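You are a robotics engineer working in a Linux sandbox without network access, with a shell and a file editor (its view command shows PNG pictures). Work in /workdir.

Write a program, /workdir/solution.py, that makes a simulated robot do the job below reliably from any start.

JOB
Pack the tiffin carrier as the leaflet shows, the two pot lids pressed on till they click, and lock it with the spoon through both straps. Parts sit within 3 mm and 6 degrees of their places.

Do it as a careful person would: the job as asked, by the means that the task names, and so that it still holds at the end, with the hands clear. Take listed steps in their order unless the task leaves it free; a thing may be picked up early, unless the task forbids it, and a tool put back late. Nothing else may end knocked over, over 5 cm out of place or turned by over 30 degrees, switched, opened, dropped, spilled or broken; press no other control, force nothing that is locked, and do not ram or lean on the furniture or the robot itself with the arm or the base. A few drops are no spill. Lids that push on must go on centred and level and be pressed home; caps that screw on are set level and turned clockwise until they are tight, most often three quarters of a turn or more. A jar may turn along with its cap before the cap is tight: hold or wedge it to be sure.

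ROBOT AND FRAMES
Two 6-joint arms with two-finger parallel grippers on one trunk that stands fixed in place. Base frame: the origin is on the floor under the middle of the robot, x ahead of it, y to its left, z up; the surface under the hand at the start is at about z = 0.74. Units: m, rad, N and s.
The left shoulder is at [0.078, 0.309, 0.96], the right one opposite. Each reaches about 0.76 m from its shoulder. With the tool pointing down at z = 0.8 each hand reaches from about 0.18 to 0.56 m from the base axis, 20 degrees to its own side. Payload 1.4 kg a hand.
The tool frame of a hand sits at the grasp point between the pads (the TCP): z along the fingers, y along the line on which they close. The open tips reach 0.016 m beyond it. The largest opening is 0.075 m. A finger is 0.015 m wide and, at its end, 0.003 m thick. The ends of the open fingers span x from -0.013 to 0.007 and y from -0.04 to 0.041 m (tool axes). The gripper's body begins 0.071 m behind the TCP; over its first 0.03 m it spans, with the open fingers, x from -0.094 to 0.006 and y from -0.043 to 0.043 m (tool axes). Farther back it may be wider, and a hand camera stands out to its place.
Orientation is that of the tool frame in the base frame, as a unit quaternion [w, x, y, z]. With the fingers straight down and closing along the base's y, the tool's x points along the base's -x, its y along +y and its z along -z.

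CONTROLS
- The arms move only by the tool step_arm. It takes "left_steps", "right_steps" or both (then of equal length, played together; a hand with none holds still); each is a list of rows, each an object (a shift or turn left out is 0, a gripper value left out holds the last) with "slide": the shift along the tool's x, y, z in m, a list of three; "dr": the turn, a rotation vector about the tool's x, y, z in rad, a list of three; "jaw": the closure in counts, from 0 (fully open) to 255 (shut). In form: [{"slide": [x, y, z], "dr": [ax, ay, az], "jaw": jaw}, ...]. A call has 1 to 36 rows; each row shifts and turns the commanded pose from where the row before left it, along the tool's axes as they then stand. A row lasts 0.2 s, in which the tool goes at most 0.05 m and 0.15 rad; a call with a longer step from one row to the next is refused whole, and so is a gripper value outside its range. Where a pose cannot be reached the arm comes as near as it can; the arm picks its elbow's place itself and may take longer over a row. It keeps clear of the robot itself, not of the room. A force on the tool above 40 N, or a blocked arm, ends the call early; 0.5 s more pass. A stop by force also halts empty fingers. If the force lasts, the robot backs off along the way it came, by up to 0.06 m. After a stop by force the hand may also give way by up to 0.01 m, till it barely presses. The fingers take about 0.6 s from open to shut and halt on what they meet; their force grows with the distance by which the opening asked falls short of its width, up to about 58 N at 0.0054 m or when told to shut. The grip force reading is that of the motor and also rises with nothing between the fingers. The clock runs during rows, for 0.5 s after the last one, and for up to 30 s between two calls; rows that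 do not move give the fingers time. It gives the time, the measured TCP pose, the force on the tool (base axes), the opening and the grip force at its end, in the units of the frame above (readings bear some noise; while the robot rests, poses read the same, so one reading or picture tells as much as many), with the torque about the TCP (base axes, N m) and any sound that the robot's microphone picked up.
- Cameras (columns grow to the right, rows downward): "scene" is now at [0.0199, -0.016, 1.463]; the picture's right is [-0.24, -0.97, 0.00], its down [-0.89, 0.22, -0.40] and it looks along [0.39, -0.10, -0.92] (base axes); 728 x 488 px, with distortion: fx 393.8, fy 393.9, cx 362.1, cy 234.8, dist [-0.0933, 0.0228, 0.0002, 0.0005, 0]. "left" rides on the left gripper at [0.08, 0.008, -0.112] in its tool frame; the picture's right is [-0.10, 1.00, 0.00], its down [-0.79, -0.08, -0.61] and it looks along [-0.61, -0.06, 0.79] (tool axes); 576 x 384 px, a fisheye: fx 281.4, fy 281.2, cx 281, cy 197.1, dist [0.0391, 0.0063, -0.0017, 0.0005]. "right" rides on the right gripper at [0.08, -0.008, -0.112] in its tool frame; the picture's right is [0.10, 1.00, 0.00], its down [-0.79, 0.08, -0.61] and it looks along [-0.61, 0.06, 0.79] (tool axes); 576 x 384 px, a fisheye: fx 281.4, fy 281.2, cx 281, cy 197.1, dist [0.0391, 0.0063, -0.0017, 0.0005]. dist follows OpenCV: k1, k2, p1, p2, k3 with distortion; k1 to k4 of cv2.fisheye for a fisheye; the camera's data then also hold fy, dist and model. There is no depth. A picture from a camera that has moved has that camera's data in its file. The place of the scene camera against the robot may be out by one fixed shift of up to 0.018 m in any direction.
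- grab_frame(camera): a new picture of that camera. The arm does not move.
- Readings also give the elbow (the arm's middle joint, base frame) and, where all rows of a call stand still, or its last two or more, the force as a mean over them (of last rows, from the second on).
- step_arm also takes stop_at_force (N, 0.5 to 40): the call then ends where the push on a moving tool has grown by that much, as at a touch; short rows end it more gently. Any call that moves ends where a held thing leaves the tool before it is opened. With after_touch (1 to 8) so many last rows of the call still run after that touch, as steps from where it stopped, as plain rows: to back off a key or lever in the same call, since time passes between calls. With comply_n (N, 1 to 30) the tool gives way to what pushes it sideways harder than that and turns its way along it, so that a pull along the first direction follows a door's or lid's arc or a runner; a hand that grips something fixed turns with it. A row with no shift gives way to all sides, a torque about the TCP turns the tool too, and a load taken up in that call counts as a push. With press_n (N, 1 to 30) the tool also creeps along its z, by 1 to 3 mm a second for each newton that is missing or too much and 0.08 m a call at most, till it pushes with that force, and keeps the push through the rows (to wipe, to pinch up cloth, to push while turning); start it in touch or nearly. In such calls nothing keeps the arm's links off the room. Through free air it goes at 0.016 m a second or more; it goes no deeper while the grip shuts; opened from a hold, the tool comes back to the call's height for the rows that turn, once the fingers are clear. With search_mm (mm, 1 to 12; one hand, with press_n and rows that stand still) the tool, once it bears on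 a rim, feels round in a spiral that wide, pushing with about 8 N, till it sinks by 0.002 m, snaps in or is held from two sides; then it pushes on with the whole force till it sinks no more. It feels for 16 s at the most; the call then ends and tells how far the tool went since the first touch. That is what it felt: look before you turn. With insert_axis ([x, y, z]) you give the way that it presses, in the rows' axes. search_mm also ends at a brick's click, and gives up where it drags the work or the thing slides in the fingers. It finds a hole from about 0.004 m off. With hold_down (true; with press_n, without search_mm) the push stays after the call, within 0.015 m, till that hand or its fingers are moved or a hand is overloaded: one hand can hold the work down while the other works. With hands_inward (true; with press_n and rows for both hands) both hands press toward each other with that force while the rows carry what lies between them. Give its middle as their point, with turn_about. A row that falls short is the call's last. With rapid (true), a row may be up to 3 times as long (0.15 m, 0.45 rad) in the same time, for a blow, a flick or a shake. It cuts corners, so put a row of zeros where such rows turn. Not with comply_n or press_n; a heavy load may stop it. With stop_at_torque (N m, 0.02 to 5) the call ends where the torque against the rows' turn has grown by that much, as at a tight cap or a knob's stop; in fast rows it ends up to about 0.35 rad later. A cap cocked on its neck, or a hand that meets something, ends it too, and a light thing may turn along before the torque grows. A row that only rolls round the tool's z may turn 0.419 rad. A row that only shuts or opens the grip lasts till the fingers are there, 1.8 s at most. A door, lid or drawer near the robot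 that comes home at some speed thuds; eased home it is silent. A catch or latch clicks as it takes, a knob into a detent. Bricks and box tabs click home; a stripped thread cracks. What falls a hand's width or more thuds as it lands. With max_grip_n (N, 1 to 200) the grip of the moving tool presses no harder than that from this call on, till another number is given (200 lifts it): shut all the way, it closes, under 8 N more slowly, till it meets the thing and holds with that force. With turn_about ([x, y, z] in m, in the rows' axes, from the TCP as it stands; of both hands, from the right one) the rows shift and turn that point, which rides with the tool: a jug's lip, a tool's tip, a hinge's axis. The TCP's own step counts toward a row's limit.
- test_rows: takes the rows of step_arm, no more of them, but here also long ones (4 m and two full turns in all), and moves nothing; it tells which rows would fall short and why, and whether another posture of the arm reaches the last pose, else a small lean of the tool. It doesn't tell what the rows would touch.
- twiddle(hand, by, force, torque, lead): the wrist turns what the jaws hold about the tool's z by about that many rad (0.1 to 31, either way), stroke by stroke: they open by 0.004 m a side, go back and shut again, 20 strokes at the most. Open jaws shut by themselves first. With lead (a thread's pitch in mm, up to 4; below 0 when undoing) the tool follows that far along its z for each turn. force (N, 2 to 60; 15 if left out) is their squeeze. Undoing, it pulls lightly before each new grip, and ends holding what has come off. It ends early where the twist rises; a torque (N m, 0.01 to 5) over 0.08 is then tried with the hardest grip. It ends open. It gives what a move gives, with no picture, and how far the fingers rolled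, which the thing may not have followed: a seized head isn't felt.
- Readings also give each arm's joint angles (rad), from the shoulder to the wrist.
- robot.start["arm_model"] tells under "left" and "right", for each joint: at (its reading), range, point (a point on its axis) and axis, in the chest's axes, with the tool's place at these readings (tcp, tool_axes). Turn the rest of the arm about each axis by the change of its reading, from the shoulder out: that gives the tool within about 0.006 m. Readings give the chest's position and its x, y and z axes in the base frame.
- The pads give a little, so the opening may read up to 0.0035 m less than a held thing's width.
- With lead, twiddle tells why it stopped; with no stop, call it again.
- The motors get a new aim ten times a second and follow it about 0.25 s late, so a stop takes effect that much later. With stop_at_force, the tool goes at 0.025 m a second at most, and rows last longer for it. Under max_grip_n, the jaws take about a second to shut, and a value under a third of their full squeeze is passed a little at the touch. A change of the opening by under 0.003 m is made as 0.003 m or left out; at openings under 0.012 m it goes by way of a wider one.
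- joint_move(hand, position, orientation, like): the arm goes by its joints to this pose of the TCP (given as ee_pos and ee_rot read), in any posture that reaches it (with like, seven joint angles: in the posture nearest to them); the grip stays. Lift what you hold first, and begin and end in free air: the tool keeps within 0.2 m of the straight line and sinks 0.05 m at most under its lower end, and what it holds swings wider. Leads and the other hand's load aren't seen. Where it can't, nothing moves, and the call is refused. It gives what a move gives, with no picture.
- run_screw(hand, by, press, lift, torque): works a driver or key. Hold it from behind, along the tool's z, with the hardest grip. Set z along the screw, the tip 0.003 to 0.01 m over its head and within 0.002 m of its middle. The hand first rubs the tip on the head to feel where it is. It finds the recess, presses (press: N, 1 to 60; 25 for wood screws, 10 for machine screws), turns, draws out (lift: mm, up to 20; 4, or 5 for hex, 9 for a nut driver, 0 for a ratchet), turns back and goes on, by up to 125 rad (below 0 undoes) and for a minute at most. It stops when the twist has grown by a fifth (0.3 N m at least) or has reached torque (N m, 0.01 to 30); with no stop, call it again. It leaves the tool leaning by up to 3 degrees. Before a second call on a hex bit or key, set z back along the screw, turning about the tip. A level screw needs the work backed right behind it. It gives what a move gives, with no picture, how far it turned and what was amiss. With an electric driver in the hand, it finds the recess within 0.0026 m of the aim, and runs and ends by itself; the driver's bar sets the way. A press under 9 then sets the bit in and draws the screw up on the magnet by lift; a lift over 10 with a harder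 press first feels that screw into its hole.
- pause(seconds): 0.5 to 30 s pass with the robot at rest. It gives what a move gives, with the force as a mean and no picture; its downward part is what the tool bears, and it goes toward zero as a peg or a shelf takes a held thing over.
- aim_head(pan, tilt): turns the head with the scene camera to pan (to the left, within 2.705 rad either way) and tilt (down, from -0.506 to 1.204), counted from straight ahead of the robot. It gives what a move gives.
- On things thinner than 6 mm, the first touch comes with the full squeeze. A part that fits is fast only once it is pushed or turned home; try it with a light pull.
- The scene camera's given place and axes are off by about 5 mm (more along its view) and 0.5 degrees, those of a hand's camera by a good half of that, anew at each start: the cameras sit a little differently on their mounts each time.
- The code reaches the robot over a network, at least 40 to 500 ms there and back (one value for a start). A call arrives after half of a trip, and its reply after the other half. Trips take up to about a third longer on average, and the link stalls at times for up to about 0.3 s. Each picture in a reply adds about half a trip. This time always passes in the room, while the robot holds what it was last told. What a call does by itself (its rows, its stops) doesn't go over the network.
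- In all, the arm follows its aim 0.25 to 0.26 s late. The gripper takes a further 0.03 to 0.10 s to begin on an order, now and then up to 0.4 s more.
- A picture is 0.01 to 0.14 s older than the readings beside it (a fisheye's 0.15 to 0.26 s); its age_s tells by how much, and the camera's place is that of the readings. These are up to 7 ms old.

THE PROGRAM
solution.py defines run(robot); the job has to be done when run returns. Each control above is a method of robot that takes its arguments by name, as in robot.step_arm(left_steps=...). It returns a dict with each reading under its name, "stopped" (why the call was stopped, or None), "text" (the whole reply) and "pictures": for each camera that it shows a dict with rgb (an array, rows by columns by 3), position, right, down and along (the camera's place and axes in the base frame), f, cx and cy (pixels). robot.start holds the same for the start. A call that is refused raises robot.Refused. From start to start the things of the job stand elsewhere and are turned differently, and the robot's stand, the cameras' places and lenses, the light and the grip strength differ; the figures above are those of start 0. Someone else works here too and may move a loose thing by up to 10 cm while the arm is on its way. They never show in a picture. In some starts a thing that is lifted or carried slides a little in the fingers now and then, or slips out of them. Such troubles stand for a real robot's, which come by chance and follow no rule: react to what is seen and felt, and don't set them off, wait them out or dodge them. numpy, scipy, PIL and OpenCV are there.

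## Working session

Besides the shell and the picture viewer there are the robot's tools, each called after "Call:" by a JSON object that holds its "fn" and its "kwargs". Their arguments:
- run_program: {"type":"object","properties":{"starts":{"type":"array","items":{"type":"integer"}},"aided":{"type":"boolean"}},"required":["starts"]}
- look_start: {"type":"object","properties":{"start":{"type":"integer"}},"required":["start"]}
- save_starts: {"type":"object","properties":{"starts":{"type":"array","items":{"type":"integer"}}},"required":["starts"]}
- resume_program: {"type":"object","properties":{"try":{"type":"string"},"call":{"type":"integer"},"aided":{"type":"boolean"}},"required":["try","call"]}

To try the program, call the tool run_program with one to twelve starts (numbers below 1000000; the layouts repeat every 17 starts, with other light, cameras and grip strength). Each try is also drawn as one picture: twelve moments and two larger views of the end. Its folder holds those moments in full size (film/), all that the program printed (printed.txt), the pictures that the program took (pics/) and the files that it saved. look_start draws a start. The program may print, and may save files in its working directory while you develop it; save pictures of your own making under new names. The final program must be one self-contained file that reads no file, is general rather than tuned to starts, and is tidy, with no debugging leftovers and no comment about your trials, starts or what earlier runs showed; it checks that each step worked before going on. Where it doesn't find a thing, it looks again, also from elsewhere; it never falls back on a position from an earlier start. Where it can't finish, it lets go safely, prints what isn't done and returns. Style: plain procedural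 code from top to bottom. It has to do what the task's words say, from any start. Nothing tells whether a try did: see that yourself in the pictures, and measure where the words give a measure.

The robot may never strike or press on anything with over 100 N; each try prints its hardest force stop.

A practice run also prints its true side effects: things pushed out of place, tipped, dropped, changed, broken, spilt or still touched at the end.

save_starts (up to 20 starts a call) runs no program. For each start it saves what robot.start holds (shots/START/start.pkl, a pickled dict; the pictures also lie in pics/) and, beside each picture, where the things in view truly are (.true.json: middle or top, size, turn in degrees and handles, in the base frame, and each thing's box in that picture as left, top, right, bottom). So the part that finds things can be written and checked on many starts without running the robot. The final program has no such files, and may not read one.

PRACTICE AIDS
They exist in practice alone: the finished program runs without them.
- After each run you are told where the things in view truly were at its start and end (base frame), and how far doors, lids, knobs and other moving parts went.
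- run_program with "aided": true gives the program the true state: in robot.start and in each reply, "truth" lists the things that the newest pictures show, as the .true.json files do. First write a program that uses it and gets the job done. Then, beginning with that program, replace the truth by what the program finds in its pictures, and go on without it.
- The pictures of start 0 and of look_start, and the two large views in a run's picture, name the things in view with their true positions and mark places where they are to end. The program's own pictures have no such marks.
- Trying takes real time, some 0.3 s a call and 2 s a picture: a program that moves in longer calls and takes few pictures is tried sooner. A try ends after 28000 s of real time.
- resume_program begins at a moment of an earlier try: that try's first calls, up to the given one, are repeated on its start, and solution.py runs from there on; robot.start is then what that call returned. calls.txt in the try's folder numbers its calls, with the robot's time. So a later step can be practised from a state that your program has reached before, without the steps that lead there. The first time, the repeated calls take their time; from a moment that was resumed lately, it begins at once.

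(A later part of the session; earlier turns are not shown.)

```bash
cd /workdir; cat src/p7_work.py
```

```text
# ---------------------------------------------------------------- the parts' ways into the carrier
# A stop on a part's way: the thing it is reckoned from, the place on that and the tolerance (mm).
# The last stop is where the part is to stay. Tiers and the top lid enter between the straps from
# the side, so that they cannot catch on the straps' tips.

HANDOVER = (0.33, 0.0)
TAPS = np.array([(0, 0), (0, 1), (0, -1), (1, 0), (-1, 0), (0, 2), (0, -2), (1.4, -1.4), (1.4, 1.4), (-1.4, 1.4), (-1.4, -1.4), (0, 0)])


def stop(reference, place, tolerance, degrees=1.0):
    turns = degrees * np.array([DEG, DEG, max(0.8 * DEG, 0.015 * tolerance[1])])
    return dict(reference=reference, pose=shift(*np.array(place) * MM), tolerance=np.r_[np.array(tolerance) * MM, turns])


def straight_down(reference, heights, y=0, short=2.8):
    """From a loose stop to a fine one just above an opening, and on into it."""
    tolerances = [(2.5, 2.5, 4), (0.8, 0.8, 1.5)] + [(2, 2, 3)] * (len(heights) - 3) + [(2, 2, short)]
    return [stop(reference, (0, y, z), tolerance) for z, tolerance in zip(heights, tolerances)]


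def spoon_way():
    """Fine stops just before each strap, and steps all along so short that a blocked one cannot tip the carrier."""
    fine = {157: ((1.2, 0.9, 0.5), 0.6), 37: ((1.5, 1.2, 0.8), 0.7), 14: ((1, 4, 4), 2)}
    return [stop('frame', (176, 0, 213), (3, 1.5, 1.5)), stop('frame', (157.5, 0, 213), (2, 3, 3.5), 1.6)] + [
        stop('frame', (x, 0, 208.5), *fine.get(x, ((4, 3, 3.5), 1.6))) for x in (157, 147, 135, 122, 104, 86, 66, 52, 37, 27, 14)]


def tier_way(below):
    z = 3.5 if below == 'frame' else 45
    return [stop('frame', (0, 58, 240), (8, 8, 8)), stop('frame', (0, 58, 200), (3, 6, 4)), stop('frame', (0, 24, 198.5), (1.5, 3, 1.5)),
            stop('frame', (0, 0, 198.5), (2.5, 2, 3)), stop('frame', (0, 0, 180), (3, 3, 5)),
            stop(below, (0, 0, z + 8.5), (0.7, 0.7, 2)), stop(below, (0, 0, z), (2, 2, 2.5))]


def inner_lid_way(tier):
    return [stop('frame', (0, 0, 238), (3, 3, 4))] + straight_down(tier, (0, 55, 44, 27.8))[1:]


WAYS = {'rice tier': tier_way('frame'), 'inner lid 1': inner_lid_way('rice tier'),
        'curry tier': tier_way('rice tier'), 'inner lid 2': inner_lid_way('curry tier'),
        'chapati tier': tier_way('curry tier'), 'inner lid 3': inner_lid_way('chapati tier'),
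        'empty tier': tier_way('chapati tier'),
        'red pot': straight_down('empty tier', (68, 20, 8.8), 25.3), 'green pot': straight_down('empty tier', (68, 20, 8.8), -25.3),
        'red lid': straight_down('red pot', (66, 29.5, 19)), 'green lid': straight_down('green pot', (66, 29.5, 19)),
        'top lid': [stop('frame', (0, 55, 240), (8, 8, 8)), stop('frame', (0, 55, 204), (1.5, 6, 3)),
                    stop('empty tier', (0, 0, 55), (0.8, 0.8, 1.5)), stop('empty tier', (0, 0, 44.5), (2, 2, 3))],
        'handle': straight_down('frame', (247, 232, 220, 207), short=5),
        'spoon': spoon_way()}


def rise_of(name):
    """How far above its grasp a hand comes and goes."""
    return max(60, SHAPES[name]['height'] - SHAPES[name]['hold'][2] + 25) * MM


def table_way(name, spot, yaw):
    """The way down onto a spot of the table."""
    T = shift(*spot) @ turn('z', yaw)
    drop = max(0, 10 - SHAPES[name]['hold'][2]) * MM
    return [dict(stop('table', (0, 0, 0), (4, 4, 4.5)), pose=shift(z=z) @ T) for z in (rise_of(name), drop)]


def poses_of(way):
    return np.array([pose_of(at['reference']) @ at['pose'] for at in way])


def like(name, T, near):
    """The likeness of a part's pose T whose heading is closest to that of the pose near."""
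    angle = heading(inverse(T) @ near)
    return T @ turn('z', angle - wrap(angle, SHAPES[name]['period']) if 'period' in SHAPES[name] else angle)


def goal_at(name, at):
    return like(name, poses_of([at])[0], pose_of(name))


def miss_at(name, at):
    """How far a part is off a stop: its shift and turn in the stop's axes."""
    goal = poses_of([at])[0]
    return to_six(inverse(goal) @ like(name, pose_of(name), goal))


def plan(name, way, graze=0.0):
    """The next leg for a part: along its way or, where no grasp serves well, to a spot between."""
    picks = options(name, shift(z=np.array([rise_of(name), 0])) @ pose_of(name), graze=graze)
    puts = options(name, poses_of(way), HANDS if way[-1]['reference'] == 'table' else ('right',), graze=graze)
    best = dict(best_leg(picks, puts), way=way)
    total, between, detour = best['cost'], [], 4 if name == 'spoon' else 1
    if things[name]['carrier'] == 'table' and total > detour + picks['least'].min() + puts['least'].min():
        for spot in free_spots(name, HANDOVER, 10):
            for yaw in np.arange(0, SHAPES[name].get('period', 0.1) - 0.01, np.pi / 6):
                down = table_way(name, spot, yaw)
                middle = options(name, poses_of(down))
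                between.append((detour + pair_bounds(picks, middle).min() + pair_bounds(middle, puts).min(), middle, down))
    for bound, middle, down in sorted(between, key=lambda entry: entry[0])[:15]:
        if bound < total - 0.5:
            second = best_leg(middle, puts, total - detour)['cost']
            first = best_leg(picks, middle, total - detour - second) if second < np.inf else dict(cost=np.inf)
            if detour + first['cost'] + second < total:
                best, total = dict(first, way=down), detour + first['cost'] + second
    if total < np.inf:
        return best
    if graze < 0.008:
        return plan(name, way, graze + 0.004)
    raise Trouble(f'no hand can take the {name} to its place')


# ---------------------------------------------------------------- picking up and putting down

def weight_of(name):
    return (0, 0, -9.81 * SHAPES[name]['mass'])


def absent(fit):
    return fit is not None and fit['share'] < 0.4 and len(fit['edges']) > 20


def holding(hand, name):
    width = arms[hand]['width'] / MM
    return arms[hand]['gap'] == 0 and width > 1.2 and abs(width + 1.5 - SHAPES[name]['thickness']) < 4


def confirm(robot, hand, name, strict):
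    """Looks at a part that is to be taken, and once more if it does not seem to be there."""
    for _ in range(2):
        fit = look(robot, hand).get(name)
        if fit is None or fit['good'] or not (strict or absent(fit)):
            return
        doubt(name, spread(4, 0.5, 0.3, 3 if 'period' in SHAPES[name] else 0))
    things[name].update(doubted=True, faint=True)
    raise Trouble(f'the {name} is not where it was')


def reach_for(robot, hand, name, grasp, height, tolerance):
    """Brings the open hand to a height above its grasp on a part, looking and correcting in turn."""
    hold = shift(*(grasp @ PINCH)[:3, 3])
    nose = inverse(grasp) @ hold
    slide(robot, hand, [shift(z=height) @ pose_of(name) @ grasp])
    for _ in range(4):
        confirm(robot, hand, name, strict=False)
        goal = shift(z=height) @ pose_of(name) @ hold
        if settle(robot, hand, nose, goal, tolerance, 3):
            return
    if (np.abs(to_six(inverse(goal) @ pose_of(hand) @ nose)) > 2 * tolerance).any():
        raise Trouble(f'the {hand} hand does not get to the {name}')


def take(robot, hand, name, grasp):
    """Takes hold of a part by a grasp: the tool's pose on the part."""
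    shape, half = SHAPES[name], opening(name) / MM / 2
    park(robot, OTHER[hand])
    go(robot, hand, readings_for(hand, shift(z=rise_of(name)) @ pose_of(name) @ grasp), opening(name))
    confirm(robot, hand, name, strict=things[name]['carrier'] == 'table' and not things[name].get('faint'))
    reach_for(robot, hand, name, grasp, rise_of(name) - 0.03, spread(2.5, 4, 2, 2))
    tips = apply(pose_of(name) @ grasp, block_points((-6, 7), (-half, half), (16,)))
    tolerance = spread(1.8, 1.4, 1.5, 1.5) * (1, 0.6 if name == 'spoon' else 1, 1, 1, 1, 1)
    reach_for(robot, hand, name, grasp, max(0, TABLE - tips[:, 2].min()), tolerance)
    fingers(robot, hand, 0, max_grip_n=shape.get('grip', 200))
    if not holding(hand, name):
        raise Trouble(f'the fingers missed the {name}')
    set_thing(name, hand, relative(name, hand), spread(2, 1.5, 1.5, 2))
    arms[hand]['load_at'] = apply(relative(name, hand), UP[None] * 0.3 * shape['height'] * MM)[0]
    look(robot, hand)


def lift(robot, hand, name):
    slide(robot, hand, [shift(z=0.008) @ pose_of(hand)], load=weight_of(name))
    rise(robot, hand, 0.055)
    doubt(name, spread(1.5, 1.5, 2, 1.5))
    look(robot, hand)
    if not holding(hand, name):
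        raise Trouble(f'the {name} has slipped out')


def tool_for(hand, name, T):
    """The tool's pose that brings the part in the hand to the pose T."""
    return T @ inverse(relative(name, hand))


def look_inside(robot, hand, way):
    """A look while a part may be touching the carrier and shifting it; the full carrier hardly moves."""
    if way is WAYS['spoon']:
        doubt('frame', spread(0.2, 0.03, 0.05, 0.1))
        return look(robot, OTHER[hand], 'scene', hand)
    if way[-1]['reference'] != 'table':
        doubt('frame', spread(0.6, 0.1, 0.2, 0.6))
    return look(robot, hand)


def loosen(hand, name):
    """Allows for a part having swung between the fingers."""
    doubt(name, np.array([MM, 0, MM, 0, 1.5 * DEG, 0]), relative(hand, name) @ PINCH)


def watch(robot, hand, name, way):
    """Sends the other hand to look on from the side, since the spoon's tip is hidden from the hand that holds it."""
    postures = readings_for(hand, tool_for(hand, name, poses_of(way)[[0, 6, -1]]))
    line = apply(pose_of('frame'), block_points((-60, 0, 60, 120, 180), (0,), (213,)))
    head_view = balls(np.linspace(line, room['head'], 20).reshape(-1, 3), -0.01)
    others = np.vstack([surroundings(), head_view] + [arm_balls(hand, q) for q in postures])
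    go(robot, OTHER[hand], vantage(OTHER[hand], line[2], heading(pose_of('frame')), others))
    loosen(hand, name)


def strap_tips():
    return apply(pose_of('frame'), block_points((-60, 60), (0,), (215,)))


def leading(hand, name, goal, tolerance):
    """The leading point of the part in the hand, where that is with the part at the pose goal, and the tolerance."""
    nose = shift(SHAPES[name].get('nose', 0) * MM)
    tolerance = tolerance if 'period' in SHAPES[name] else np.r_[tolerance[:5], 0.3]
    return inverse(pose_of(hand)) @ like(name, pose_of(name), goal) @ nose, goal @ nose, tolerance


def align(robot, hand, name, way, at):
    """Nudges and looks in turn till the part in the hand is at a stop; a part that does not follow is not forced."""
    stuck = 0
    for _ in range(4):
        nose, goal, tolerance = leading(hand, name, poses_of([at])[0], at['tolerance'])
        if settle(robot, hand, nose, goal, tolerance, 3):
            return
        stuck += (np.abs(to_six(inverse(goal) @ pose_of(hand) @ nose)) > tolerance + spread(3, 3, 2.5, 2.5)).any()
        look_inside(robot, hand, way)
        if way[-1]['reference'] != 'table' and np.linalg.norm(strap_tips() - room['tips'], axis=1).max() > 0.007:
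            raise Trouble('the carrier is being pushed')
        if stuck > 1:
            raise Trouble(f'the {name} cannot be lined up')


def advance(robot, hand, name, way, start, end, last):
    """Goes from one stop to the next, if near by the joints that keep the line best; tells whether the part got there."""
    for beyond in (0.002 * (last and name != 'spoon'), 0.003):
        a, b = poses_of([start, end])
        line = unit((inverse(b) @ a)[:3, 3])
        goal, turns = b @ shift(*-beyond * line), np.array([1, 0.8, 0.6] if name == 'spoon' else [1.5, 1.5, 1.2]) * DEG
        if np.linalg.norm(goal[:3, 3] - pose_of(name)[:3, 3]) > 0.026:
            slide(robot, hand, [tool_for(hand, name, like(name, goal, pose_of(name)))])
        else:
            nudge(robot, hand, best_step(hand, *leading(hand, name, goal, np.r_[(0.5 + 2 * line ** 2) * MM, turns])), free=False)
        if name == 'spoon' and miss_at(name, end)[:3] @ line > 0.006:
            note('step', name, end)
            return False
        look_inside(robot, hand, way)
        note('step', name, end)
        if not holding(hand, name):
            raise Trouble(f'the {name} has slipped out')
        if miss_at(name, end)[:3] @ line < max(end['tolerance'][:3] @ line ** 2, 0 if last else 0.004):
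            return True
    return False


def leg_of(name, way):
    """The index of the stop that a part has passed last."""
    places = poses_of(way)[:, :3, 3]
    return np.argmin(rod_distance(pose_of(name)[None, :3, 3], places[:-1], places[1:]))


def follow(robot, hand, name, way):
    """Leads a part from stop to stop; where it is held up, it goes back and tries a little to the side."""
    offset = np.zeros(3)
    for index in range(leg_of(name, way), len(way) - 1):
        a, b = poses_of(way[index:index + 2])
        along = np.argmax(np.abs(inverse(b) @ a)[:3, 3])
        across = np.eye(3)[[axis for axis in (1, 0, 2) if axis != along]] * SHAPES[name].get('tap', 1.3) * MM
        for aside in offset + TAPS @ across:
            start, end = [dict(at, pose=at['pose'] @ shift(*aside)) for at in way[index:index + 2]]
            align(robot, hand, name, way, start)
            note('aligned', name, way[index])
            if index == len(way) - 2 or name == 'spoon' and index in (2, 10):
                checkpoint(robot, name + ' hover')
            if advance(robot, hand, name, way, start, end, index == len(way) - 2):
                offset = aside
                break
            note('BLOCKED', name, end)
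            slide(robot, hand, [shift(*(poses_of([start])[0] - pose_of(name))[:3, 3]) @ pose_of(hand)])
            loosen(hand, name)
            doubt('frame', spread(0.5, 0, 0, 0.3))
            look_inside(robot, hand, way)
        else:
            raise Trouble(f'the {name} does not go in')
    if way is WAYS['spoon']:
        align(robot, hand, name, way, end)


def press(robot, hand, name, way):
    """Presses a pot's lid harder and harder, till it clicks."""
    for force in (8, 14, 19, 24, 29, 34):
        if not arms[hand]['clicked']:
            drive(robot, hand, arms[hand]['q'][None], 0.02, (0, 0, force))
            note(f'press {force}', name, way[-1])
    drive(robot, hand, arms[hand]['q'][None], load=(0, 0, 0))
    if not arms[hand]['clicked']:
        raise Trouble(f'the {name} does not click')


def let_go(robot, hand, name, way):
    """Opens the fingers, draws the hand off and checks that the part has stayed at its place."""
    at = way[-1]
    if np.abs(arms[hand]['load']).max() > 1.5:
        drive(robot, hand, arms[hand]['q'][None], load=(0, 0, 0))
    arms[hand]['load'] = np.zeros(3)
    fingers(robot, hand, opening(name))
    arms[hand]['way'] = None
    set_thing(name, at['reference'], like(name, relative(name, at['reference']), at['pose']), spread(1.5, 1.5, 1.2, 1.5))
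    things[name]['packed'] = at['reference'] != 'table'
    gone = []
    for up in (0.025, max(rise_of(name), -np.diff(poses_of(way)[[0, -1], 2, 3])[0]) - 0.025):
        rise(robot, hand, up, 0.08)
        fit = look_inside(robot, hand, way).get(name)
        gone.append(fit is not None and fit['share'] < 0.48 if name == 'spoon' else name in TIERS and absent(fit))
        note('left', name, at)
    for flat in ('frame', name):
        if things[flat]['carrier'] == 'table':
            lay_flat(flat)
    if packed(name) and not arms[hand]['clicked'] and (all(gone) or not in_place(name)):
        things[name]['packed'] = False
        raise Trouble(f'the {name} does not sit right')


def in_place(name):
    limits = spread(2.8, 5.5, 5, 2.5) * (1, 1, 1, 3, 1, 1) if name == 'spoon' else spread(4, 5.5, 5, 5)
    return (np.abs(miss_at(name, WAYS[name][-1])) < limits).all()


def bring(robot, hand, name, way, end):
    """Carries the part in the hand to the start of its way; end is the likeness in which it is to arrive."""
    go(robot, hand, readings_for(hand, tool_for(hand, name, like(name, poses_of(way)[0], end))))


def put(robot, hand, name, way):
    """Takes the part in the hand along the rest of its way and leaves it at the end."""
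    arms[hand].update(way=way, clicked=False)
    if way is WAYS['spoon']:
        watch(robot, hand, name, way)
    if not carrier_seen(look_inside(robot, hand, way)) and way[-1]['reference'] != 'table':
        doubt('frame', spread(3, 0, 0, 1))
        if not carrier_seen(look_inside(robot, hand, way)):
            raise Trouble('the carrier is not where it was')
    room['tips'] = strap_tips()
    follow(robot, hand, name, way)
    if 'pot' in way[-1]['reference']:
        press(robot, hand, name, way)
    let_go(robot, hand, name, way)


def carry(robot, name, way):
    """Takes a part along a way or, where it has to change grasps, to a spot between."""
    leg, on_table = plan(name, way), things[name]['carrier'] == 'table'
    hand = leg['hand']
    print('=====', name, hand, round(leg['cost'], 1), 'lean %.0f' % (tilt(leg['grasp'] @ DOWN) / DEG), leg['grasp'][:3, 3] / MM,
          leg['way'][-1]['reference'], leg['end'][:2, 3] / MM)
    set_turned(name, inverse(pose_of(name)) @ leg['start'])
    take(robot, hand, name, leg['grasp'])
    if on_table:
        lift(robot, hand, name)
        bring(robot, hand, name, leg['way'], leg['end'])
    else:
        drive(robot, hand, arms[hand]['q'][None], load=weight_of(name))
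    print('  in hand', to_six(leg['grasp'] @ relative(name, hand)) * (1e3, 1e3, 1e3, 57, 57, 57), arms[hand]['width'])
    put(robot, hand, name, leg['way'])


# ---------------------------------------------------------------- after a mishap

def back_out(robot, hand, name):
    """Takes the part in the hand back to the start of the way that it is on, or else a little up."""
    way = arms[hand]['way']
    if way is None:
        return rise(robot, hand, 0.03)
    ahead, *places = poses_of(way)[leg_of(name, way) + 1::-1, :3, 3]
    line = unit(ahead - places[0])
    here = ahead + line * ((pose_of(name)[:3, 3] - ahead) @ line)
    slide(robot, hand, [shift(*place - here) @ pose_of(hand) for place in places], 0.04, weight_of(name))
    arms[hand]['way'] = None


def set_aside(robot, hand, name):
    """Stands the part in the hand on a free spot of the table."""
    grasp, best = inverse(relative(name, hand)), (np.inf, None, None)
    for spot in free_spots(name, pose_of(name)[:2, 3], 12):
        for yaw in np.arange(0, SHAPES[name].get('period', 0.1) - 0.01, np.pi / 6):
            way = table_way(name, spot, yaw)
            cost, end = full_cost(options(name, poses_of(way), (hand,), grasp), (HANDS.index(hand), 0))
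            best = min(best, (cost, way, end), key=lambda entry: entry[0])
    if best[1] is None:
        raise Trouble(f'no room to set the {name} down')
    bring(robot, hand, name, *best[1:])
    put(robot, hand, name, best[1])


def fallen(name, way):
    """Enters a part that has left the fingers: in the carrier if it was over it, else on the table below."""
    T = upright(pose_of(name))
    if way and way[-1]['reference'] != 'table':
        at = way[-1]
        x, y = miss_at(name, at)[:2]
        if np.hypot(x, y) < (0.06 if name == 'spoon' else 0.015):
            T = like(name, at['pose'] @ shift(x, y), relative(name, at['reference']))
            return set_thing(name, at['reference'], T, spread(5, 4, 4, 4))
    set_thing(name, 'table', shift(*T[:2, 3]) @ turn('z', heading(T)), standing(name, 8, 8))


def free_hands(robot):
    """Sets down what the hands hold, and parks them."""
    for hand in sorted(HANDS, key=lambda hand: cargo_of(hand) is None):
        arm, name = arms[hand], (cargo_of(hand) or [None])[0]
        if arm['way'] and arm['way'][-1]['reference'] != 'table':
            doubt('frame', spread(2, 0, 0, 3))
        if name and holding(hand, name):
            back_out(robot, hand, name)
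            look(robot, 'scene')
            set_aside(robot, hand, name)
        elif travel(arm['q'], PARKED) > 0.03:
            way = arm['way']
            arm.update(load=np.zeros(3), way=None)
            if name:
                fallen(name, way)
            if arm['gap'] == 0:
                fingers(robot, hand, arm['width'] + 0.016)
            rise(robot, hand, 0.05)
    for hand in SIDE:
        park(robot, hand)


def review(robot):
    """Brings the places of the carrier and the loose parts up to date; what neither hand nor head found is sought anew."""
    verdict = inspect(robot, 'scene')['verdict']
    for name in list(things):
        if things[name].pop('doubted', False) and not (name in verdict and verdict[name]['good']):
            del things[name]
    if packed('rice tier') and not carrier_seen(verdict):
        find_carrier(robot)
    find_missing(robot)


def give_up(robot):
    """Lowers whatever is still held till it rests, lets go and draws the hands back."""
    with contextlib.suppress(Trouble):
        return free_hands(robot)
    for hand in SIDE:
        name = (cargo_of(hand) or [None])[0]
        if name and arms[hand]['way'] is None:
            path = straight(hand, [pose_of(hand), shift(z=TABLE - pose_of(name)[2, 3]) @ pose_of(hand)])
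            with contextlib.suppress(Trouble):
                send(robot, hand, rows_to(hand, aims_for(hand, path, 0, arms[hand]['load'])), stop_at_force=12)
        if name:
            fallen(name, None)
        arms[hand]['load'] = np.zeros(3)
        with contextlib.suppress(Trouble):
            fingers(robot, hand, opening(name) if name else 0.075)
            rise(robot, hand, 0.08)
            park(robot, hand)


# ---------------------------------------------------------------- the job

def siting():
    """The next errand for standing the frame where the right hand works best: straps nearly in line with that arm."""
    out = pose_of('frame')[:2, 3] - SHOULDER['right'][:2, 3]
    skew = wrap(np.arctan2(out[1], out[0]) - 168 * DEG - heading(pose_of('frame')), np.pi)
    reach, angle = grid(np.arange(0.335, 0.4, 0.005), np.arange(0, 56, 1) * DEG)
    spots = SHOULDER['right'][:2, 3] + reach[:, None] * np.c_[np.cos(angle), np.sin(angle)]
    fixed = (cdist(spots, room['clutter'][:, :2]) - room['clutter'][:, 3]).min(1) - 0.062
    nearest = np.argmin(np.linalg.norm(spots - pose_of('frame')[:2, 3], axis=1))
    if abs(skew) < 8 * DEG and np.linalg.norm(spots[nearest] - pose_of('frame')[:2, 3]) < 0.012 and fixed[nearest] > 0.07:
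        if np.cos(np.arctan2(out[1], out[0]) - heading(pose_of('frame'))) > 0:
            set_turned('frame', turn('z', np.pi))
        return None
    gaps = {name: cdist(spots, apply(pose_of(name), SHAPES[name]['points'])[:, :2]).min(1) - 0.062 for name in things if name != 'frame'}
    costs = ((reach - 0.36) / 0.035) ** 2 + (angle - 0.5) ** 2 + 30 * np.maximum(0, 1 - fixed / 0.1)
    for name, gap in gaps.items():
        costs += np.where(gap < 0.012, 30 if name == 'spoon' else 2.5, np.maximum(0, 1.5 - gap / 0.016))
    best = np.argmin(costs)
    for name, gap in gaps.items():
        if gap[best] < 0.012:
            T = pose_of(name)
            return name, table_way(name, free_spots(name, T[:2, 3], 1, [(*spots[best], TABLE, 0.075)])[0], heading(T))
    return 'frame', table_way('frame', spots[best], angle[best] - 168 * DEG)


def next_errand():
    """The next part to be moved, and its way; parts that later ones hide are no longer looked for."""
    done = list(itertools.takewhile(packed, WAYS))
    for i, name in enumerate(done):
        things[name]['covered'] = any(later in TIERS + ('top lid',) for later in done[i + 1:])
    name = list(WAYS)[len(done)]
    return (siting() if things['rice tier']['carrier'] == 'table' else None) or (name, WAYS[name])


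def pack(robot):
    """Runs errand after errand; after a mishap it frees the hands and goes on."""
    mishaps, upset = 0, False
    for _ in range(70):
        try:
            if upset:
                free_hands(robot)
            upset = False
            checkpoint(robot, 'errand')
            review(robot)
            carry(robot, *next_errand())
        except Trouble as trouble:
            print(f'Mishap: {trouble}.')
            mishaps, upset = mishaps + 1, True
        if packed('spoon'):
            return
        if mishaps > 12:
            break
    raise Trouble('too much has gone wrong')


def run(robot):
    begin_belief()
    begin_arms(robot)
    try:
        survey(robot)
        pack(robot)
        free_hands(robot)
        print('The carrier is packed and locked.')
    except Trouble as trouble:
        give_up(robot)
        print(f'Stopped, as {trouble}. Not in place:', ', '.join(name for name in WAYS if not packed(name)) or 'nothing')


def note(*a):
    pass


def checkpoint(*a):
    pass
```

```bash
cd /workdir; cat src/p1_math.py src/p2_models.py
```

```text
"""Pack a tiffin carrier with two soft arms.

The leaflet's order: frame, rice tier, inner lid, curry tier, inner lid, chapati tier, inner lid,
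empty tier, two pots, their lids, top lid, handle, spoon.

One Kalman filter holds the pose of every part and the errors of the arms and cameras; each picture
updates it by fitting the parts' outlines. Grasps and paths are searched against a model of the
hands. Poses are 4x4 matrices in metres; the shapes of parts and hands are given in millimetres.
"""
import contextlib
import itertools

import cv2
import numpy as np
from scipy.ndimage import binary_erosion
from scipy.sparse.csgraph import dijkstra
from scipy.spatial import ConvexHull
from scipy.spatial.distance import cdist
from scipy.spatial.transform import Rotation

MM = 0.001
DEG = np.pi / 180
TABLE = 0.74
HANDS = ('left', 'right')
SIDE = {'left': 1, 'right': -1}
OTHER = {'left': 'right', 'right': 'left'}
rng = np.random.default_rng(0)


class Trouble(Exception):
    """A step that did not work out."""


# ---------------------------------------------------------------- poses

def shift(x=0.0, y=0.0, z=0.0):
    x, y, z = np.broadcast_arrays(x, y, z)
    T = np.zeros(x.shape + (4, 4)) + np.eye(4)
    T[..., 0, 3], T[..., 1, 3], T[..., 2, 3] = x, y, z
    return T


def turn(axis, angle):
    i, j = {'x': (1, 2), 'y': (2, 0), 'z': (0, 1)}[axis]
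    T = np.zeros(np.shape(angle) + (4, 4)) + np.eye(4)
    T[..., i, i] = T[..., j, j] = np.cos(angle)
    T[..., j, i] = np.sin(angle)
    T[..., i, j] = -np.sin(angle)
    return T


def inverse(T):
    out = np.zeros_like(T)
    out[..., :3, :3] = np.swapaxes(T[..., :3, :3], -1, -2)
    out[..., :3, 3] = -(out[..., :3, :3] @ T[..., :3, 3:])[..., 0]
    out[..., 3, 3] = 1
    return out


def apply(T, points):
    return points @ np.swapaxes(T[..., :3, :3], -1, -2) + T[..., None, :3, 3]


def to_pose(six):
    T = shift(*six[:3])
    T[:3, :3] = cv2.Rodrigues(np.array(six[3:], float))[0]
    return T


def to_six(T):
    return np.concatenate([T[..., :3, 3], Rotation.from_matrix(T[..., :3, :3]).as_rotvec()], -1)


def adjoint(T):
    """Carries a small motion (shift, turn) from the axes of T to the axes that T is given in."""
    A = np.zeros((6, 6))
    A[:3, :3] = A[3:, 3:] = T[:3, :3]
    A[:3, 3:] = np.cross(T[:3, 3], T[:3, :3].T).T
    return A


def heading(T):
    return np.arctan2(T[..., 1, 0], T[..., 0, 0])


def tilt(T):
    return np.arccos(np.clip(T[..., 2, 2], -1, 1))


def upright(T):
    return shift(*T[:3, 3]) @ turn('z', heading(T))


def wrap(angle, period=2 * np.pi):
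    return (angle + period / 2) % period - period / 2


def unit(v):
    return v / (np.linalg.norm(v, axis=-1, keepdims=True) + 1e-12)


def spread(sideways, up, tilt_deg, yaw_deg):
    return np.array([sideways * MM, sideways * MM, up * MM, tilt_deg * DEG, tilt_deg * DEG, yaw_deg * DEG])


def grid(*axes):
    return [g.ravel() for g in np.meshgrid(*axes, indexing='ij')]


# ---------------------------------------------------------------- the arms' geometry

DOWN = np.diag([-1.0, 1.0, -1.0, 1.0])
SHOULDER = {hand: shift(0.06, 0.3 * side, 0.96) for hand, side in SIDE.items()}
UPPER, FORE, CRANK, WRIST = 0.264, np.hypot(0.245, 0.06), np.arctan2(0.06, 0.245), 0.074
TOOL = shift(-0.044, 0, -0.1663) @ DOWN
PINCH = shift(z=0.009)
MOUNT = {'left': to_pose([0.08, 0.008, -0.112, -0.4967, -0.5478, 1.6014]),
         'right': to_pose([0.08, -0.008, -0.112, -0.5337, -0.4841, 1.4151])}
LOWEST = np.array([-2.0, -1.2, CRANK + 0.35, -1.535, 0.035, -2.059])
HIGHEST = np.array([2.0, 2.05, 3.05, 1.535, 3.106, 2.059])
LINK_MASSES = [(1, 1.3, (0, 0, 0.132)), (2, 1.0, (0.13, 0, 0.05)), (3, 0.45, (0, 0, -0.05)),
               (4, 0.35, (0, 0, -0.03)), (5, 0.75, (-0.02, 0, -0.08))]


def links(hand, q):
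    """The frames of the six joints and of the tool, for one or many sets of joint angles."""
    side, square = SIDE[hand], np.pi / 2
    q = np.moveaxis(q, -1, 0)
    steps = [SHOULDER[hand] @ turn('z', -side * q[0]),
             shift(0.02) @ turn('y', q[1]),
             shift(z=UPPER) @ turn('y', q[2] - square),
             shift(0.245, 0, 0.06) @ turn('y', q[3] - square),
             shift(z=-WRIST) @ turn('x', side * (q[4] - square)),
             turn('z', side * q[5]), TOOL]
    return list(itertools.accumulate(steps, np.matmul))


def joint_twists(hand, frames):
    """The motion (shift at the origin, turn) that each joint gives the tool, one row a joint."""
    signs = np.array([-SIDE[hand], 1, 1, 1, SIDE[hand], SIDE[hand]])[:, None]
    axes = signs * np.stack([F[..., :3, i] for F, i in zip(frames, (2, 1, 1, 1, 0, 2))], -2)
    points = np.stack([F[..., :3, 3] for F in frames[:6]], -2)
    return np.concatenate([np.cross(points, axes), axes], -1)


def torques(twists, point, force):
    wrench = np.concatenate([np.broadcast_to(force, point.shape), np.cross(point, force)], -1)
    return (twists @ wrench[..., None])[..., 0]


def own_weight(frames, twists):
    total = 0
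    for link, mass, middle in LINK_MASSES:
        point = apply(frames[link], np.array([middle]))[..., 0, :]
        total = total + torques(twists, point, (0, 0, -9.81 * mass)) * (np.arange(6) <= link)
    return total


def joints_for(hand, T):
    """Joint angles that give the tool's pose; out of reach, the elbow is left straight."""
    side = SIDE[hand]
    wrist = inverse(SHOULDER[hand]) @ T @ inverse(TOOL)
    swing = np.arctan2(wrist[..., 1, 3], wrist[..., 0, 3])
    local = turn('z', -swing) @ wrist
    along = -local[..., :3, 2]
    aside = np.arcsin(np.clip(along[..., 1], -1, 1))
    pitch = np.arctan2(along[..., 0], along[..., 2]) % (2 * np.pi)
    out = local[..., 0, 3] - 0.02 - WRIST * np.sin(pitch)
    up = local[..., 2, 3] - WRIST * np.cos(pitch)
    bend = np.arccos(np.clip((out ** 2 + up ** 2 - UPPER ** 2 - FORE ** 2) / (2 * UPPER * FORE), -1, 1))
    lift = np.arctan2(out, up) - np.arctan2(FORE * np.sin(bend), UPPER + FORE * np.cos(bend))
    roll = heading(turn('x', -aside) @ turn('y', np.pi - pitch) @ local)
    return np.stack([-side * swing, lift, bend + CRANK, pitch - lift - bend - CRANK,
                     np.pi / 2 + side * aside, side * roll], -1)


def joint_room(q):
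    return np.minimum(q - LOWEST, HIGHEST - q).min(-1)


def pointing(yaw, lean):
    """The tool leaning from straight down toward the heading yaw, its closing line level."""
    return turn('z', yaw) @ turn('y', -lean) @ DOWN


# ---------------------------------------------------------------- shapes
# An outline is a list of edge samples, one row each: place, tangent, normal of the face that it
# bounds, the way out of that face, the colour (r, g, b) by which the face exceeds what lies beyond
# it (zeros: unknown), whether it shows only as a silhouette (-1: never as one), whether it has to be
# there, and the pixels by which blur moves it outward.

STEEL, DARK, ANY = (1, 0, 0), (-0.45, -0.55, -0.7), (0, 0, 0)
RED, GREEN = (1.4, -1.0, -0.2), (-0.4, 1.7, -1.1)
STEEL_HUE = (0.4, 0.19)
UP = np.array([0.0, 0.0, 1.0])


def edge(place, tangent, face, outward, colour, silhouette=False, needed=True, blur=0.0):
    columns = [np.broadcast_to(c, place.shape) for c in (place * MM, tangent, face, outward, colour)]
    return np.hstack(columns + [np.tile([silhouette, needed, blur], (len(place), 1))])


def spokes(count):
    angle = (np.arange(count) + 0.5) * 2 * np.pi / count
    return np.c_[np.cos(angle), np.sin(angle), 0 * angle]


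def circle_edge(radius, z, colour, y=0, hole=False, **flags):
    out = spokes(int(np.clip(2 * radius, 20, 80)))
    return edge(out * radius + (0, y, z), np.cross(UP, out), UP, -out if hole else out, colour, **flags)


def foot_edge(radius, z, colour, **flags):
    out = spokes(int(np.clip(2 * radius, 20, 80)))
    return edge(out * radius + (0, 0, z), np.cross(UP, out), out, -UP, colour, **flags)


def flank_edges(radius, heights, colour, **flags):
    """The two sides of an upright cylinder, wherever it is seen from."""
    out = np.repeat(spokes(36), len(heights), 0)
    place = out * radius + np.tile(heights, 36)[:, None] * UP
    before, after = apply(turn('z', -5 * DEG), out), apply(turn('z', 5 * DEG), out)
    return np.vstack([edge(place, UP, a, b, colour, True, **flags) for a, b in ((before, after), (after, before))])


def line_edge(start, end, count, face, outward, colour, **flags):
    start, end = np.array(start, float), np.array(end, float)
    place = start + (np.arange(count)[:, None] + 0.5) / count * (end - start)
    return edge(place, unit(end - start), face, unit(np.array(outward, float)), colour, **flags)


def polygon_edges(corners, z, colour, gap, **flags):
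    """A level face: corners counter-clockwise for its outline, clockwise for a hole in it."""
    parts = []
    for a, b in zip(corners, corners[1:]):
        count = max(1, round(np.hypot(b[0] - a[0], b[1] - a[1]) / gap))
        parts.append(line_edge((*a, z), (*b, z), count, UP, (b[1] - a[1], a[0] - b[0], 0), colour, **flags))
    return np.vstack(parts)


def plate_edges(top, thickness):
    """A plate with the given top face, before a background of any brightness; its sides lie in shade."""
    far, near = top.copy(), top.copy()
    far[:, 12:16], near[:, 15] = (0, 0, 0, 1), -1
    foot = moved(far, shift(z=-thickness * MM))
    foot[:, 6:9], foot[:, 9:12], foot[:, 16] = top[:, 9:12], -UP, 0
    return np.vstack([far, near, foot])


def moved(edges, T):
    out = edges.copy()
    out[:, :3] = apply(T, edges[:, :3])
    out[:, 3:12] = (edges[:, 3:12].reshape(-1, 3) @ T[:3, :3].T).reshape(-1, 9)
    return out


def both_ends(edges):
    return np.vstack([edges, moved(edges, turn('z', np.pi))])


def both_sides(edges):
    return np.vstack([edges, moved(edges, np.diag([1.0, -1.0, 1.0, 1.0]))])


def ring_points(radius, heights, gap=9):
    out = spokes(max(8, int(2 * np.pi * radius / gap)))
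    return np.vstack([out * radius + (0, 0, z) for z in heights]) * MM


def block_points(xs, ys, zs):
    return np.column_stack(grid(xs, ys, zs)) * MM


def disc_points(radii, z):
    return np.vstack([ring_points(radius, (z,), 6) for radius in radii])


def tier_shape(hue, empty=False):
    lug = polygon_edges([(57.5, 9.85), (65.9, 9.85), (65.9, 12.3), (57.5, 12.3)], 48, STEEL, 1.7, needed=False, blur=0.5)
    return dict(edges=[circle_edge(55.75, 50.7, STEEL, blur=0.73), both_ends(both_sides(lug)),
                       foot_edge(56.1, 5, ANY, needed=False)],
                walls=[(55, 2, 50)], discs=[(55, 3 if empty else 30)], radius=67, height=51,
                points=[ring_points(56, (51, 28), 7), block_points((-65, 65), (-11, 11), (47,))], girth=60,
                hold=(0, 55.2, 42), around=range(-60, 61, 12), facings=(0, 180), thickness=4, spare=8,
                mass=0.15 if empty else 0.3, period=np.pi, patch=disc_points((8, 16, 24, 32), 30), hue=hue)


def frame_shape():
    strap = []
    for x, face in ((62, (1, 0, 0)), (59, (-1, 0, 0))):
        side = line_edge((x, 8, 15), (x, 8, 218), 24, face, (0, 1, 0), ANY, silhouette=True, needed=False)
        flat = line_edge((x, 8, 15), (x, 8, 218), 24, (0, 1, 0), face, ANY, silhouette=True, needed=False)
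        bevel = line_edge((x, 8, 220), (x, 2.5, 228), 3, face, (0, 0.82, 0.57), ANY, silhouette=True, needed=False)
        slot = [line_edge((x, 5.5, 211), (x, 5.5, 215.5), 2, face, (0, -1, 0), ANY, needed=False),
                line_edge((x, 0, 216), (x, 5, 216), 2, face, -UP, ANY, needed=False)]
        strap += [both_ends(both_sides(part)) for part in (side, flat, bevel, *slot)]
    heights = np.r_[np.arange(12, 222, 11), 225]
    return dict(edges=[circle_edge(61.8, 3.3, STEEL, blur=0.23)] + strap, discs=[(56, 8)], radius=62, height=228,
                boxes=[((59.3, -7.5, 3), (61.7, 7.5, 221)), ((-61.7, -7.5, 3), (-59.3, 7.5, 221))],
                points=[ring_points(60, (6,)), block_points((-60.5, 60.5), (-8, 8), heights)],
                girth=62, hold=(60.5, 0, 185), facings=(90, -90), thickness=4, spare=8.5, mass=0.25, period=np.pi,
                patch=disc_points((20, 40), 3))


def inner_lid_shape():
    return dict(edges=[circle_edge(52.2, 2.4, STEEL, blur=-0.15), circle_edge(8.9, 13.1, DARK, silhouette=True, blur=-0.35),
                       flank_edges(8.9, (5, 8.5, 12), DARK, blur=-0.15), foot_edge(9.1, 2, DARK, blur=-0.1)],
                walls=[(7.3, 2, 14.5)], discs=[(51, 1.5), (7.3, 14.5)], radius=52, height=15,
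                points=[ring_points(50, (2,), 20), ring_points(8, (14,))],
                girth=52, hold=(0, 0, 12), thickness=18, spare=8, mass=0.04, patch=disc_points((30, 42), 2))


def top_lid_shape():
    return dict(edges=[circle_edge(56.1, 8.7, STEEL, blur=0.1), circle_edge(19.2, 20.3, ANY, needed=False),
                       flank_edges(19.2, (13, 17), ANY, needed=False)],
                walls=[(18.8, 9, 20.5)], discs=[(56, 8), (18.8, 20.5)], radius=57, height=21,
                points=[ring_points(56, (9,), 15), ring_points(19.5, (21,))],
                girth=57, hold=(0, 0, 18.5), thickness=38, spare=7, mass=0.08, patch=disc_points((35, 45), 9))


def cup_shape(radius, height, edges, hue, hold, mass):
    return dict(edges=edges, walls=[(radius - 0.7, 0.5, height - 0.5)], discs=[(radius - 0.7, height - 0.5)],
                radius=radius, height=height, points=[ring_points(radius, (height,), 7), block_points([0], [0], [height])],
                girth=radius, hold=(0, 0, hold), thickness=2 * radius, spare=5, mass=mass, grip=32,
                patch=disc_points((6, 12), height), hue=hue, pure=True)


def pot_shape(colour, hue):
    """The glossy wall mirrors what is around it; only the rim has the pot's colour for sure."""
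    rim = circle_edge(20.3, 26, colour)
    edges = [circle_edge(20.3, 26, colour, silhouette=True), foot_edge(20.3, 26, colour, needed=False),
             flank_edges(19.95, range(4, 25, 4), colour, needed=False)]
    return dict(cup_shape(20.3, 26, edges, hue, 22, 0.035), aloft=np.vstack([rim, moved(rim, turn('z', np.pi / 40))]))


def pot_lid_shape(colour, hue):
    edges = [circle_edge(22.6, 11, colour, silhouette=True), flank_edges(22.7, (2, 5.5, 9), colour, needed=False),
             foot_edge(22.6, 0, colour, needed=False), foot_edge(22.7, 10.8, colour, needed=False)]
    return dict(cup_shape(22.8, 11, edges, hue, 10, 0.006), sure=0.47)


def handle_shape():
    lying = shift(z=41 * MM) @ turn('y', np.pi / 2)
    plate = polygon_edges([(0, -15), (69, -15), (69, 15), (0, 15)], 3.4, STEEL, 5, blur=0.1)
    slot = polygon_edges([(57.7, -9), (57.7, 9), (63.2, 9), (63.2, -9), (57.7, -9)], 3.3, STEEL, 5, needed=False)
    bar = [moved(flank_edges(7.5, np.linspace(-30, 30, 9), DARK, needed=False), lying),
           both_ends(moved(circle_edge(7.5, 35, DARK, silhouette=True, needed=False), lying))]
    return dict(edges=[both_ends(plate), both_ends(slot), *bar],
                aloft=np.vstack([both_ends(plate_edges(plate, 3.2)), both_ends(slot * (np.arange(18) != 12)), *bar]),
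                boxes=[((-68, -14, 0.5), (68, 14, 2.3)), ((-34, -6, 35), (34, 6, 47))], radius=71, height=49,
                points=[block_points(np.linspace(-69, 69, 11), (-15, 15), (3,)),
                        block_points(np.linspace(-35, 35, 7), (-5, 5), (47,))],
                girth=18, hold=(0, 0, 39), rolls=range(-24, 25, 12), thickness=15, spare=8, mass=0.08, period=np.pi, sure=0.68,
                patch=block_points((-52, -48, -44, 44, 48, 52), (-10, -5, 0, 5, 10), (3,)))


def spoon_shape():
    angle = np.linspace(-160, 160, 25) * DEG
    bowl = list(zip(71.5 + 21 * np.cos(angle), 14 * np.sin(angle)))
    shaft = [(50, 4), (-85, 4), (-92.5, 2), (-92.5, -2), (-85, -4), (50, -4)]
    bowl, shaft = polygon_edges(bowl, 6, STEEL, 5, blur=0.1), polygon_edges(shaft, 6, STEEL, 4, blur=0.3)
    return dict(edges=[bowl, shaft], aloft=np.vstack([bowl * (np.arange(18) != 12), plate_edges(shaft, 2.5)]),
                boxes=[((-90, -3, 4), (55, 3, 5.3)), ((57, -9, 3), (86, 9, 5.3))], radius=93, height=6,
                points=[block_points(np.linspace(-92, 92, 15), (0,), (6,)), block_points((71,), (-14, 14), (6,))],
                girth=14, hold=(72, 0, -1), facings=(0, 180), rolls=range(-8, 9, 4), bad_roll=4, thickness=28, spare=7,
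                mass=0.025, period=2 * np.pi,
                creep=np.array([0.3 * MM, 0.05 * MM, 0.3 * MM, 0.3 * DEG, 0.6 * DEG, 0.08 * DEG]),
                raised=10, unsteady=spread(0, 5, 1.2, 0), nose=-90, tap=1.9, sure=0.8, patch=block_points(range(60, 85, 4), (-6, -3, 0, 3, 6), (6,)))


def finger_edges(hand):
    """The outline of the open fingers, as the hand's own camera sees it."""
    outer_path = [(7, 11), (7, -11), (7, -16), (7, -34), (7, -51), (7, -54), (7, -60)]
    inner_path = [(-9, 12), (-14, 7), (-20, 0), (-34, -15), (-48, -26)]
    parts = []
    for side, (outer, inner, tip) in zip((SIDE[hand], -SIDE[hand]), FINGER_OUTLINE):
        for path, ys, outward in ((outer_path, outer, side), (inner_path, inner, -side)):
            corners = [np.array((x, side * y, z)) for (x, z), y in zip(path, ys)]
            parts += [line_edge(a, b, int(abs(a[2] - b[2]) / 3), (1, 0, 0), (0, outward, 0), DARK)
                      for a, b in zip(corners, corners[1:])]
        parts.append(line_edge((5, side * 39, tip), (5, side * 37.5, tip), 2, (1, 0, 0), UP, DARK))
    return np.vstack(parts)


FINGER_OUTLINE = [((40.4, 44.2, 45.7, 53.4, 60.2, 60.3, 60.4), (37.9, 38.0, 38.0, 39.0, 40.4), 16.3),
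                  ((40.3, 44.2, 45.8, 53.4, 60.5, 62.0, 62.2), (38.1, 38.1, 38.2, 39.3, 41.1), 16.3)]
TIERS = ('rice tier', 'curry tier', 'chapati tier', 'empty tier')
INNER_LIDS = ('inner lid 1', 'inner lid 2', 'inner lid 3')
SHAPES = {'frame': frame_shape(), 'top lid': top_lid_shape(), 'handle': handle_shape(), 'spoon': spoon_shape(),
          'red pot': pot_shape(RED, (1.47, 0.39)), 'green pot': pot_shape(GREEN, (0.71, 0.84)),
          'red lid': pot_lid_shape(RED, (1.52, 0.23)), 'green lid': pot_lid_shape(GREEN, (0.35, 0.72)),
          'rice tier': tier_shape((0.58, 0.3)), 'curry tier': tier_shape((1.9, 1.33)),
          'chapati tier': tier_shape((1.1, 0.66)), 'empty tier': tier_shape(STEEL_HUE, empty=True),
          **{name: inner_lid_shape() for name in INNER_LIDS}}
SHAPES = {name: dict(shape, edges=np.vstack(shape['edges']), points=np.vstack(shape['points']))
          for name, shape in SHAPES.items()}


def convex(corners):
    """A convex piece: its bounding planes, and points along its edges."""
    corners = np.array(corners, float)
    planes = np.unique(ConvexHull(corners).equations.round(6), axis=0)
    between = np.array([a + (b - a) * f for a, b in itertools.combinations(corners, 2) for f in (0.33, 0.67)])
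    return dict(planes=planes, corners=corners, outline=np.vstack([corners, between]))


def finger_pieces(side):
    sections = [(16, -6, 2.5), (-12, -31, 7), (-30, -53, 15), (-45, -92, 22), (-68, -96, 27)]
    return [convex([(x * MM, side * y * MM, z * MM) for z, back, thick in pair for x in (back, 7) for y in (0, thick)])
            for pair in zip(sections, sections[1:])]


FINGERS = {side: finger_pieces(side) for side in (1, -1)}
PALM = convex(block_points((-96, 7), (-43, 43), (-84, -60)))


def hand_pieces(width):
    """The convex pieces of a gripper, each with its shift along the closing line."""
    return [(PALM, 0.0)] + [(piece, side * width / 2) for side in FINGERS for piece in FINGERS[side]]


def arm_rods(hand, frames):
    """The rest of an arm as rods with round ends: their starts, their ends and their radii."""
    eye = 8 * SIDE[hand]
    rods = [(1, (0, 0, 0), (0, 0, 264), 45), (2, (0, 0, 0), (40, 0, 55), 45), (2, (40, 0, 55), (245, 0, 60), 38),
            (3, (0, 0, 0), (62, 0, -74), 36), (3, (45, 0, -74), (68, 0, -74), 41),
            (6, (-44, 0, -90), (-44, 0, -180), 30), (6, (-82, 0, -88), (-60, 0, -88), 19),
            (6, (-15, 0, -118), (80, eye, -118), 5), (6, (87, eye, -118), (88, eye, -118), 18)]
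    ends = np.stack([apply(frames[link], np.array([a, b]) * MM) for link, a, b, _ in rods], -3)
    return ends[..., 0, :], ends[..., 1, :], np.array([rod[3] for rod in rods]) * MM
```

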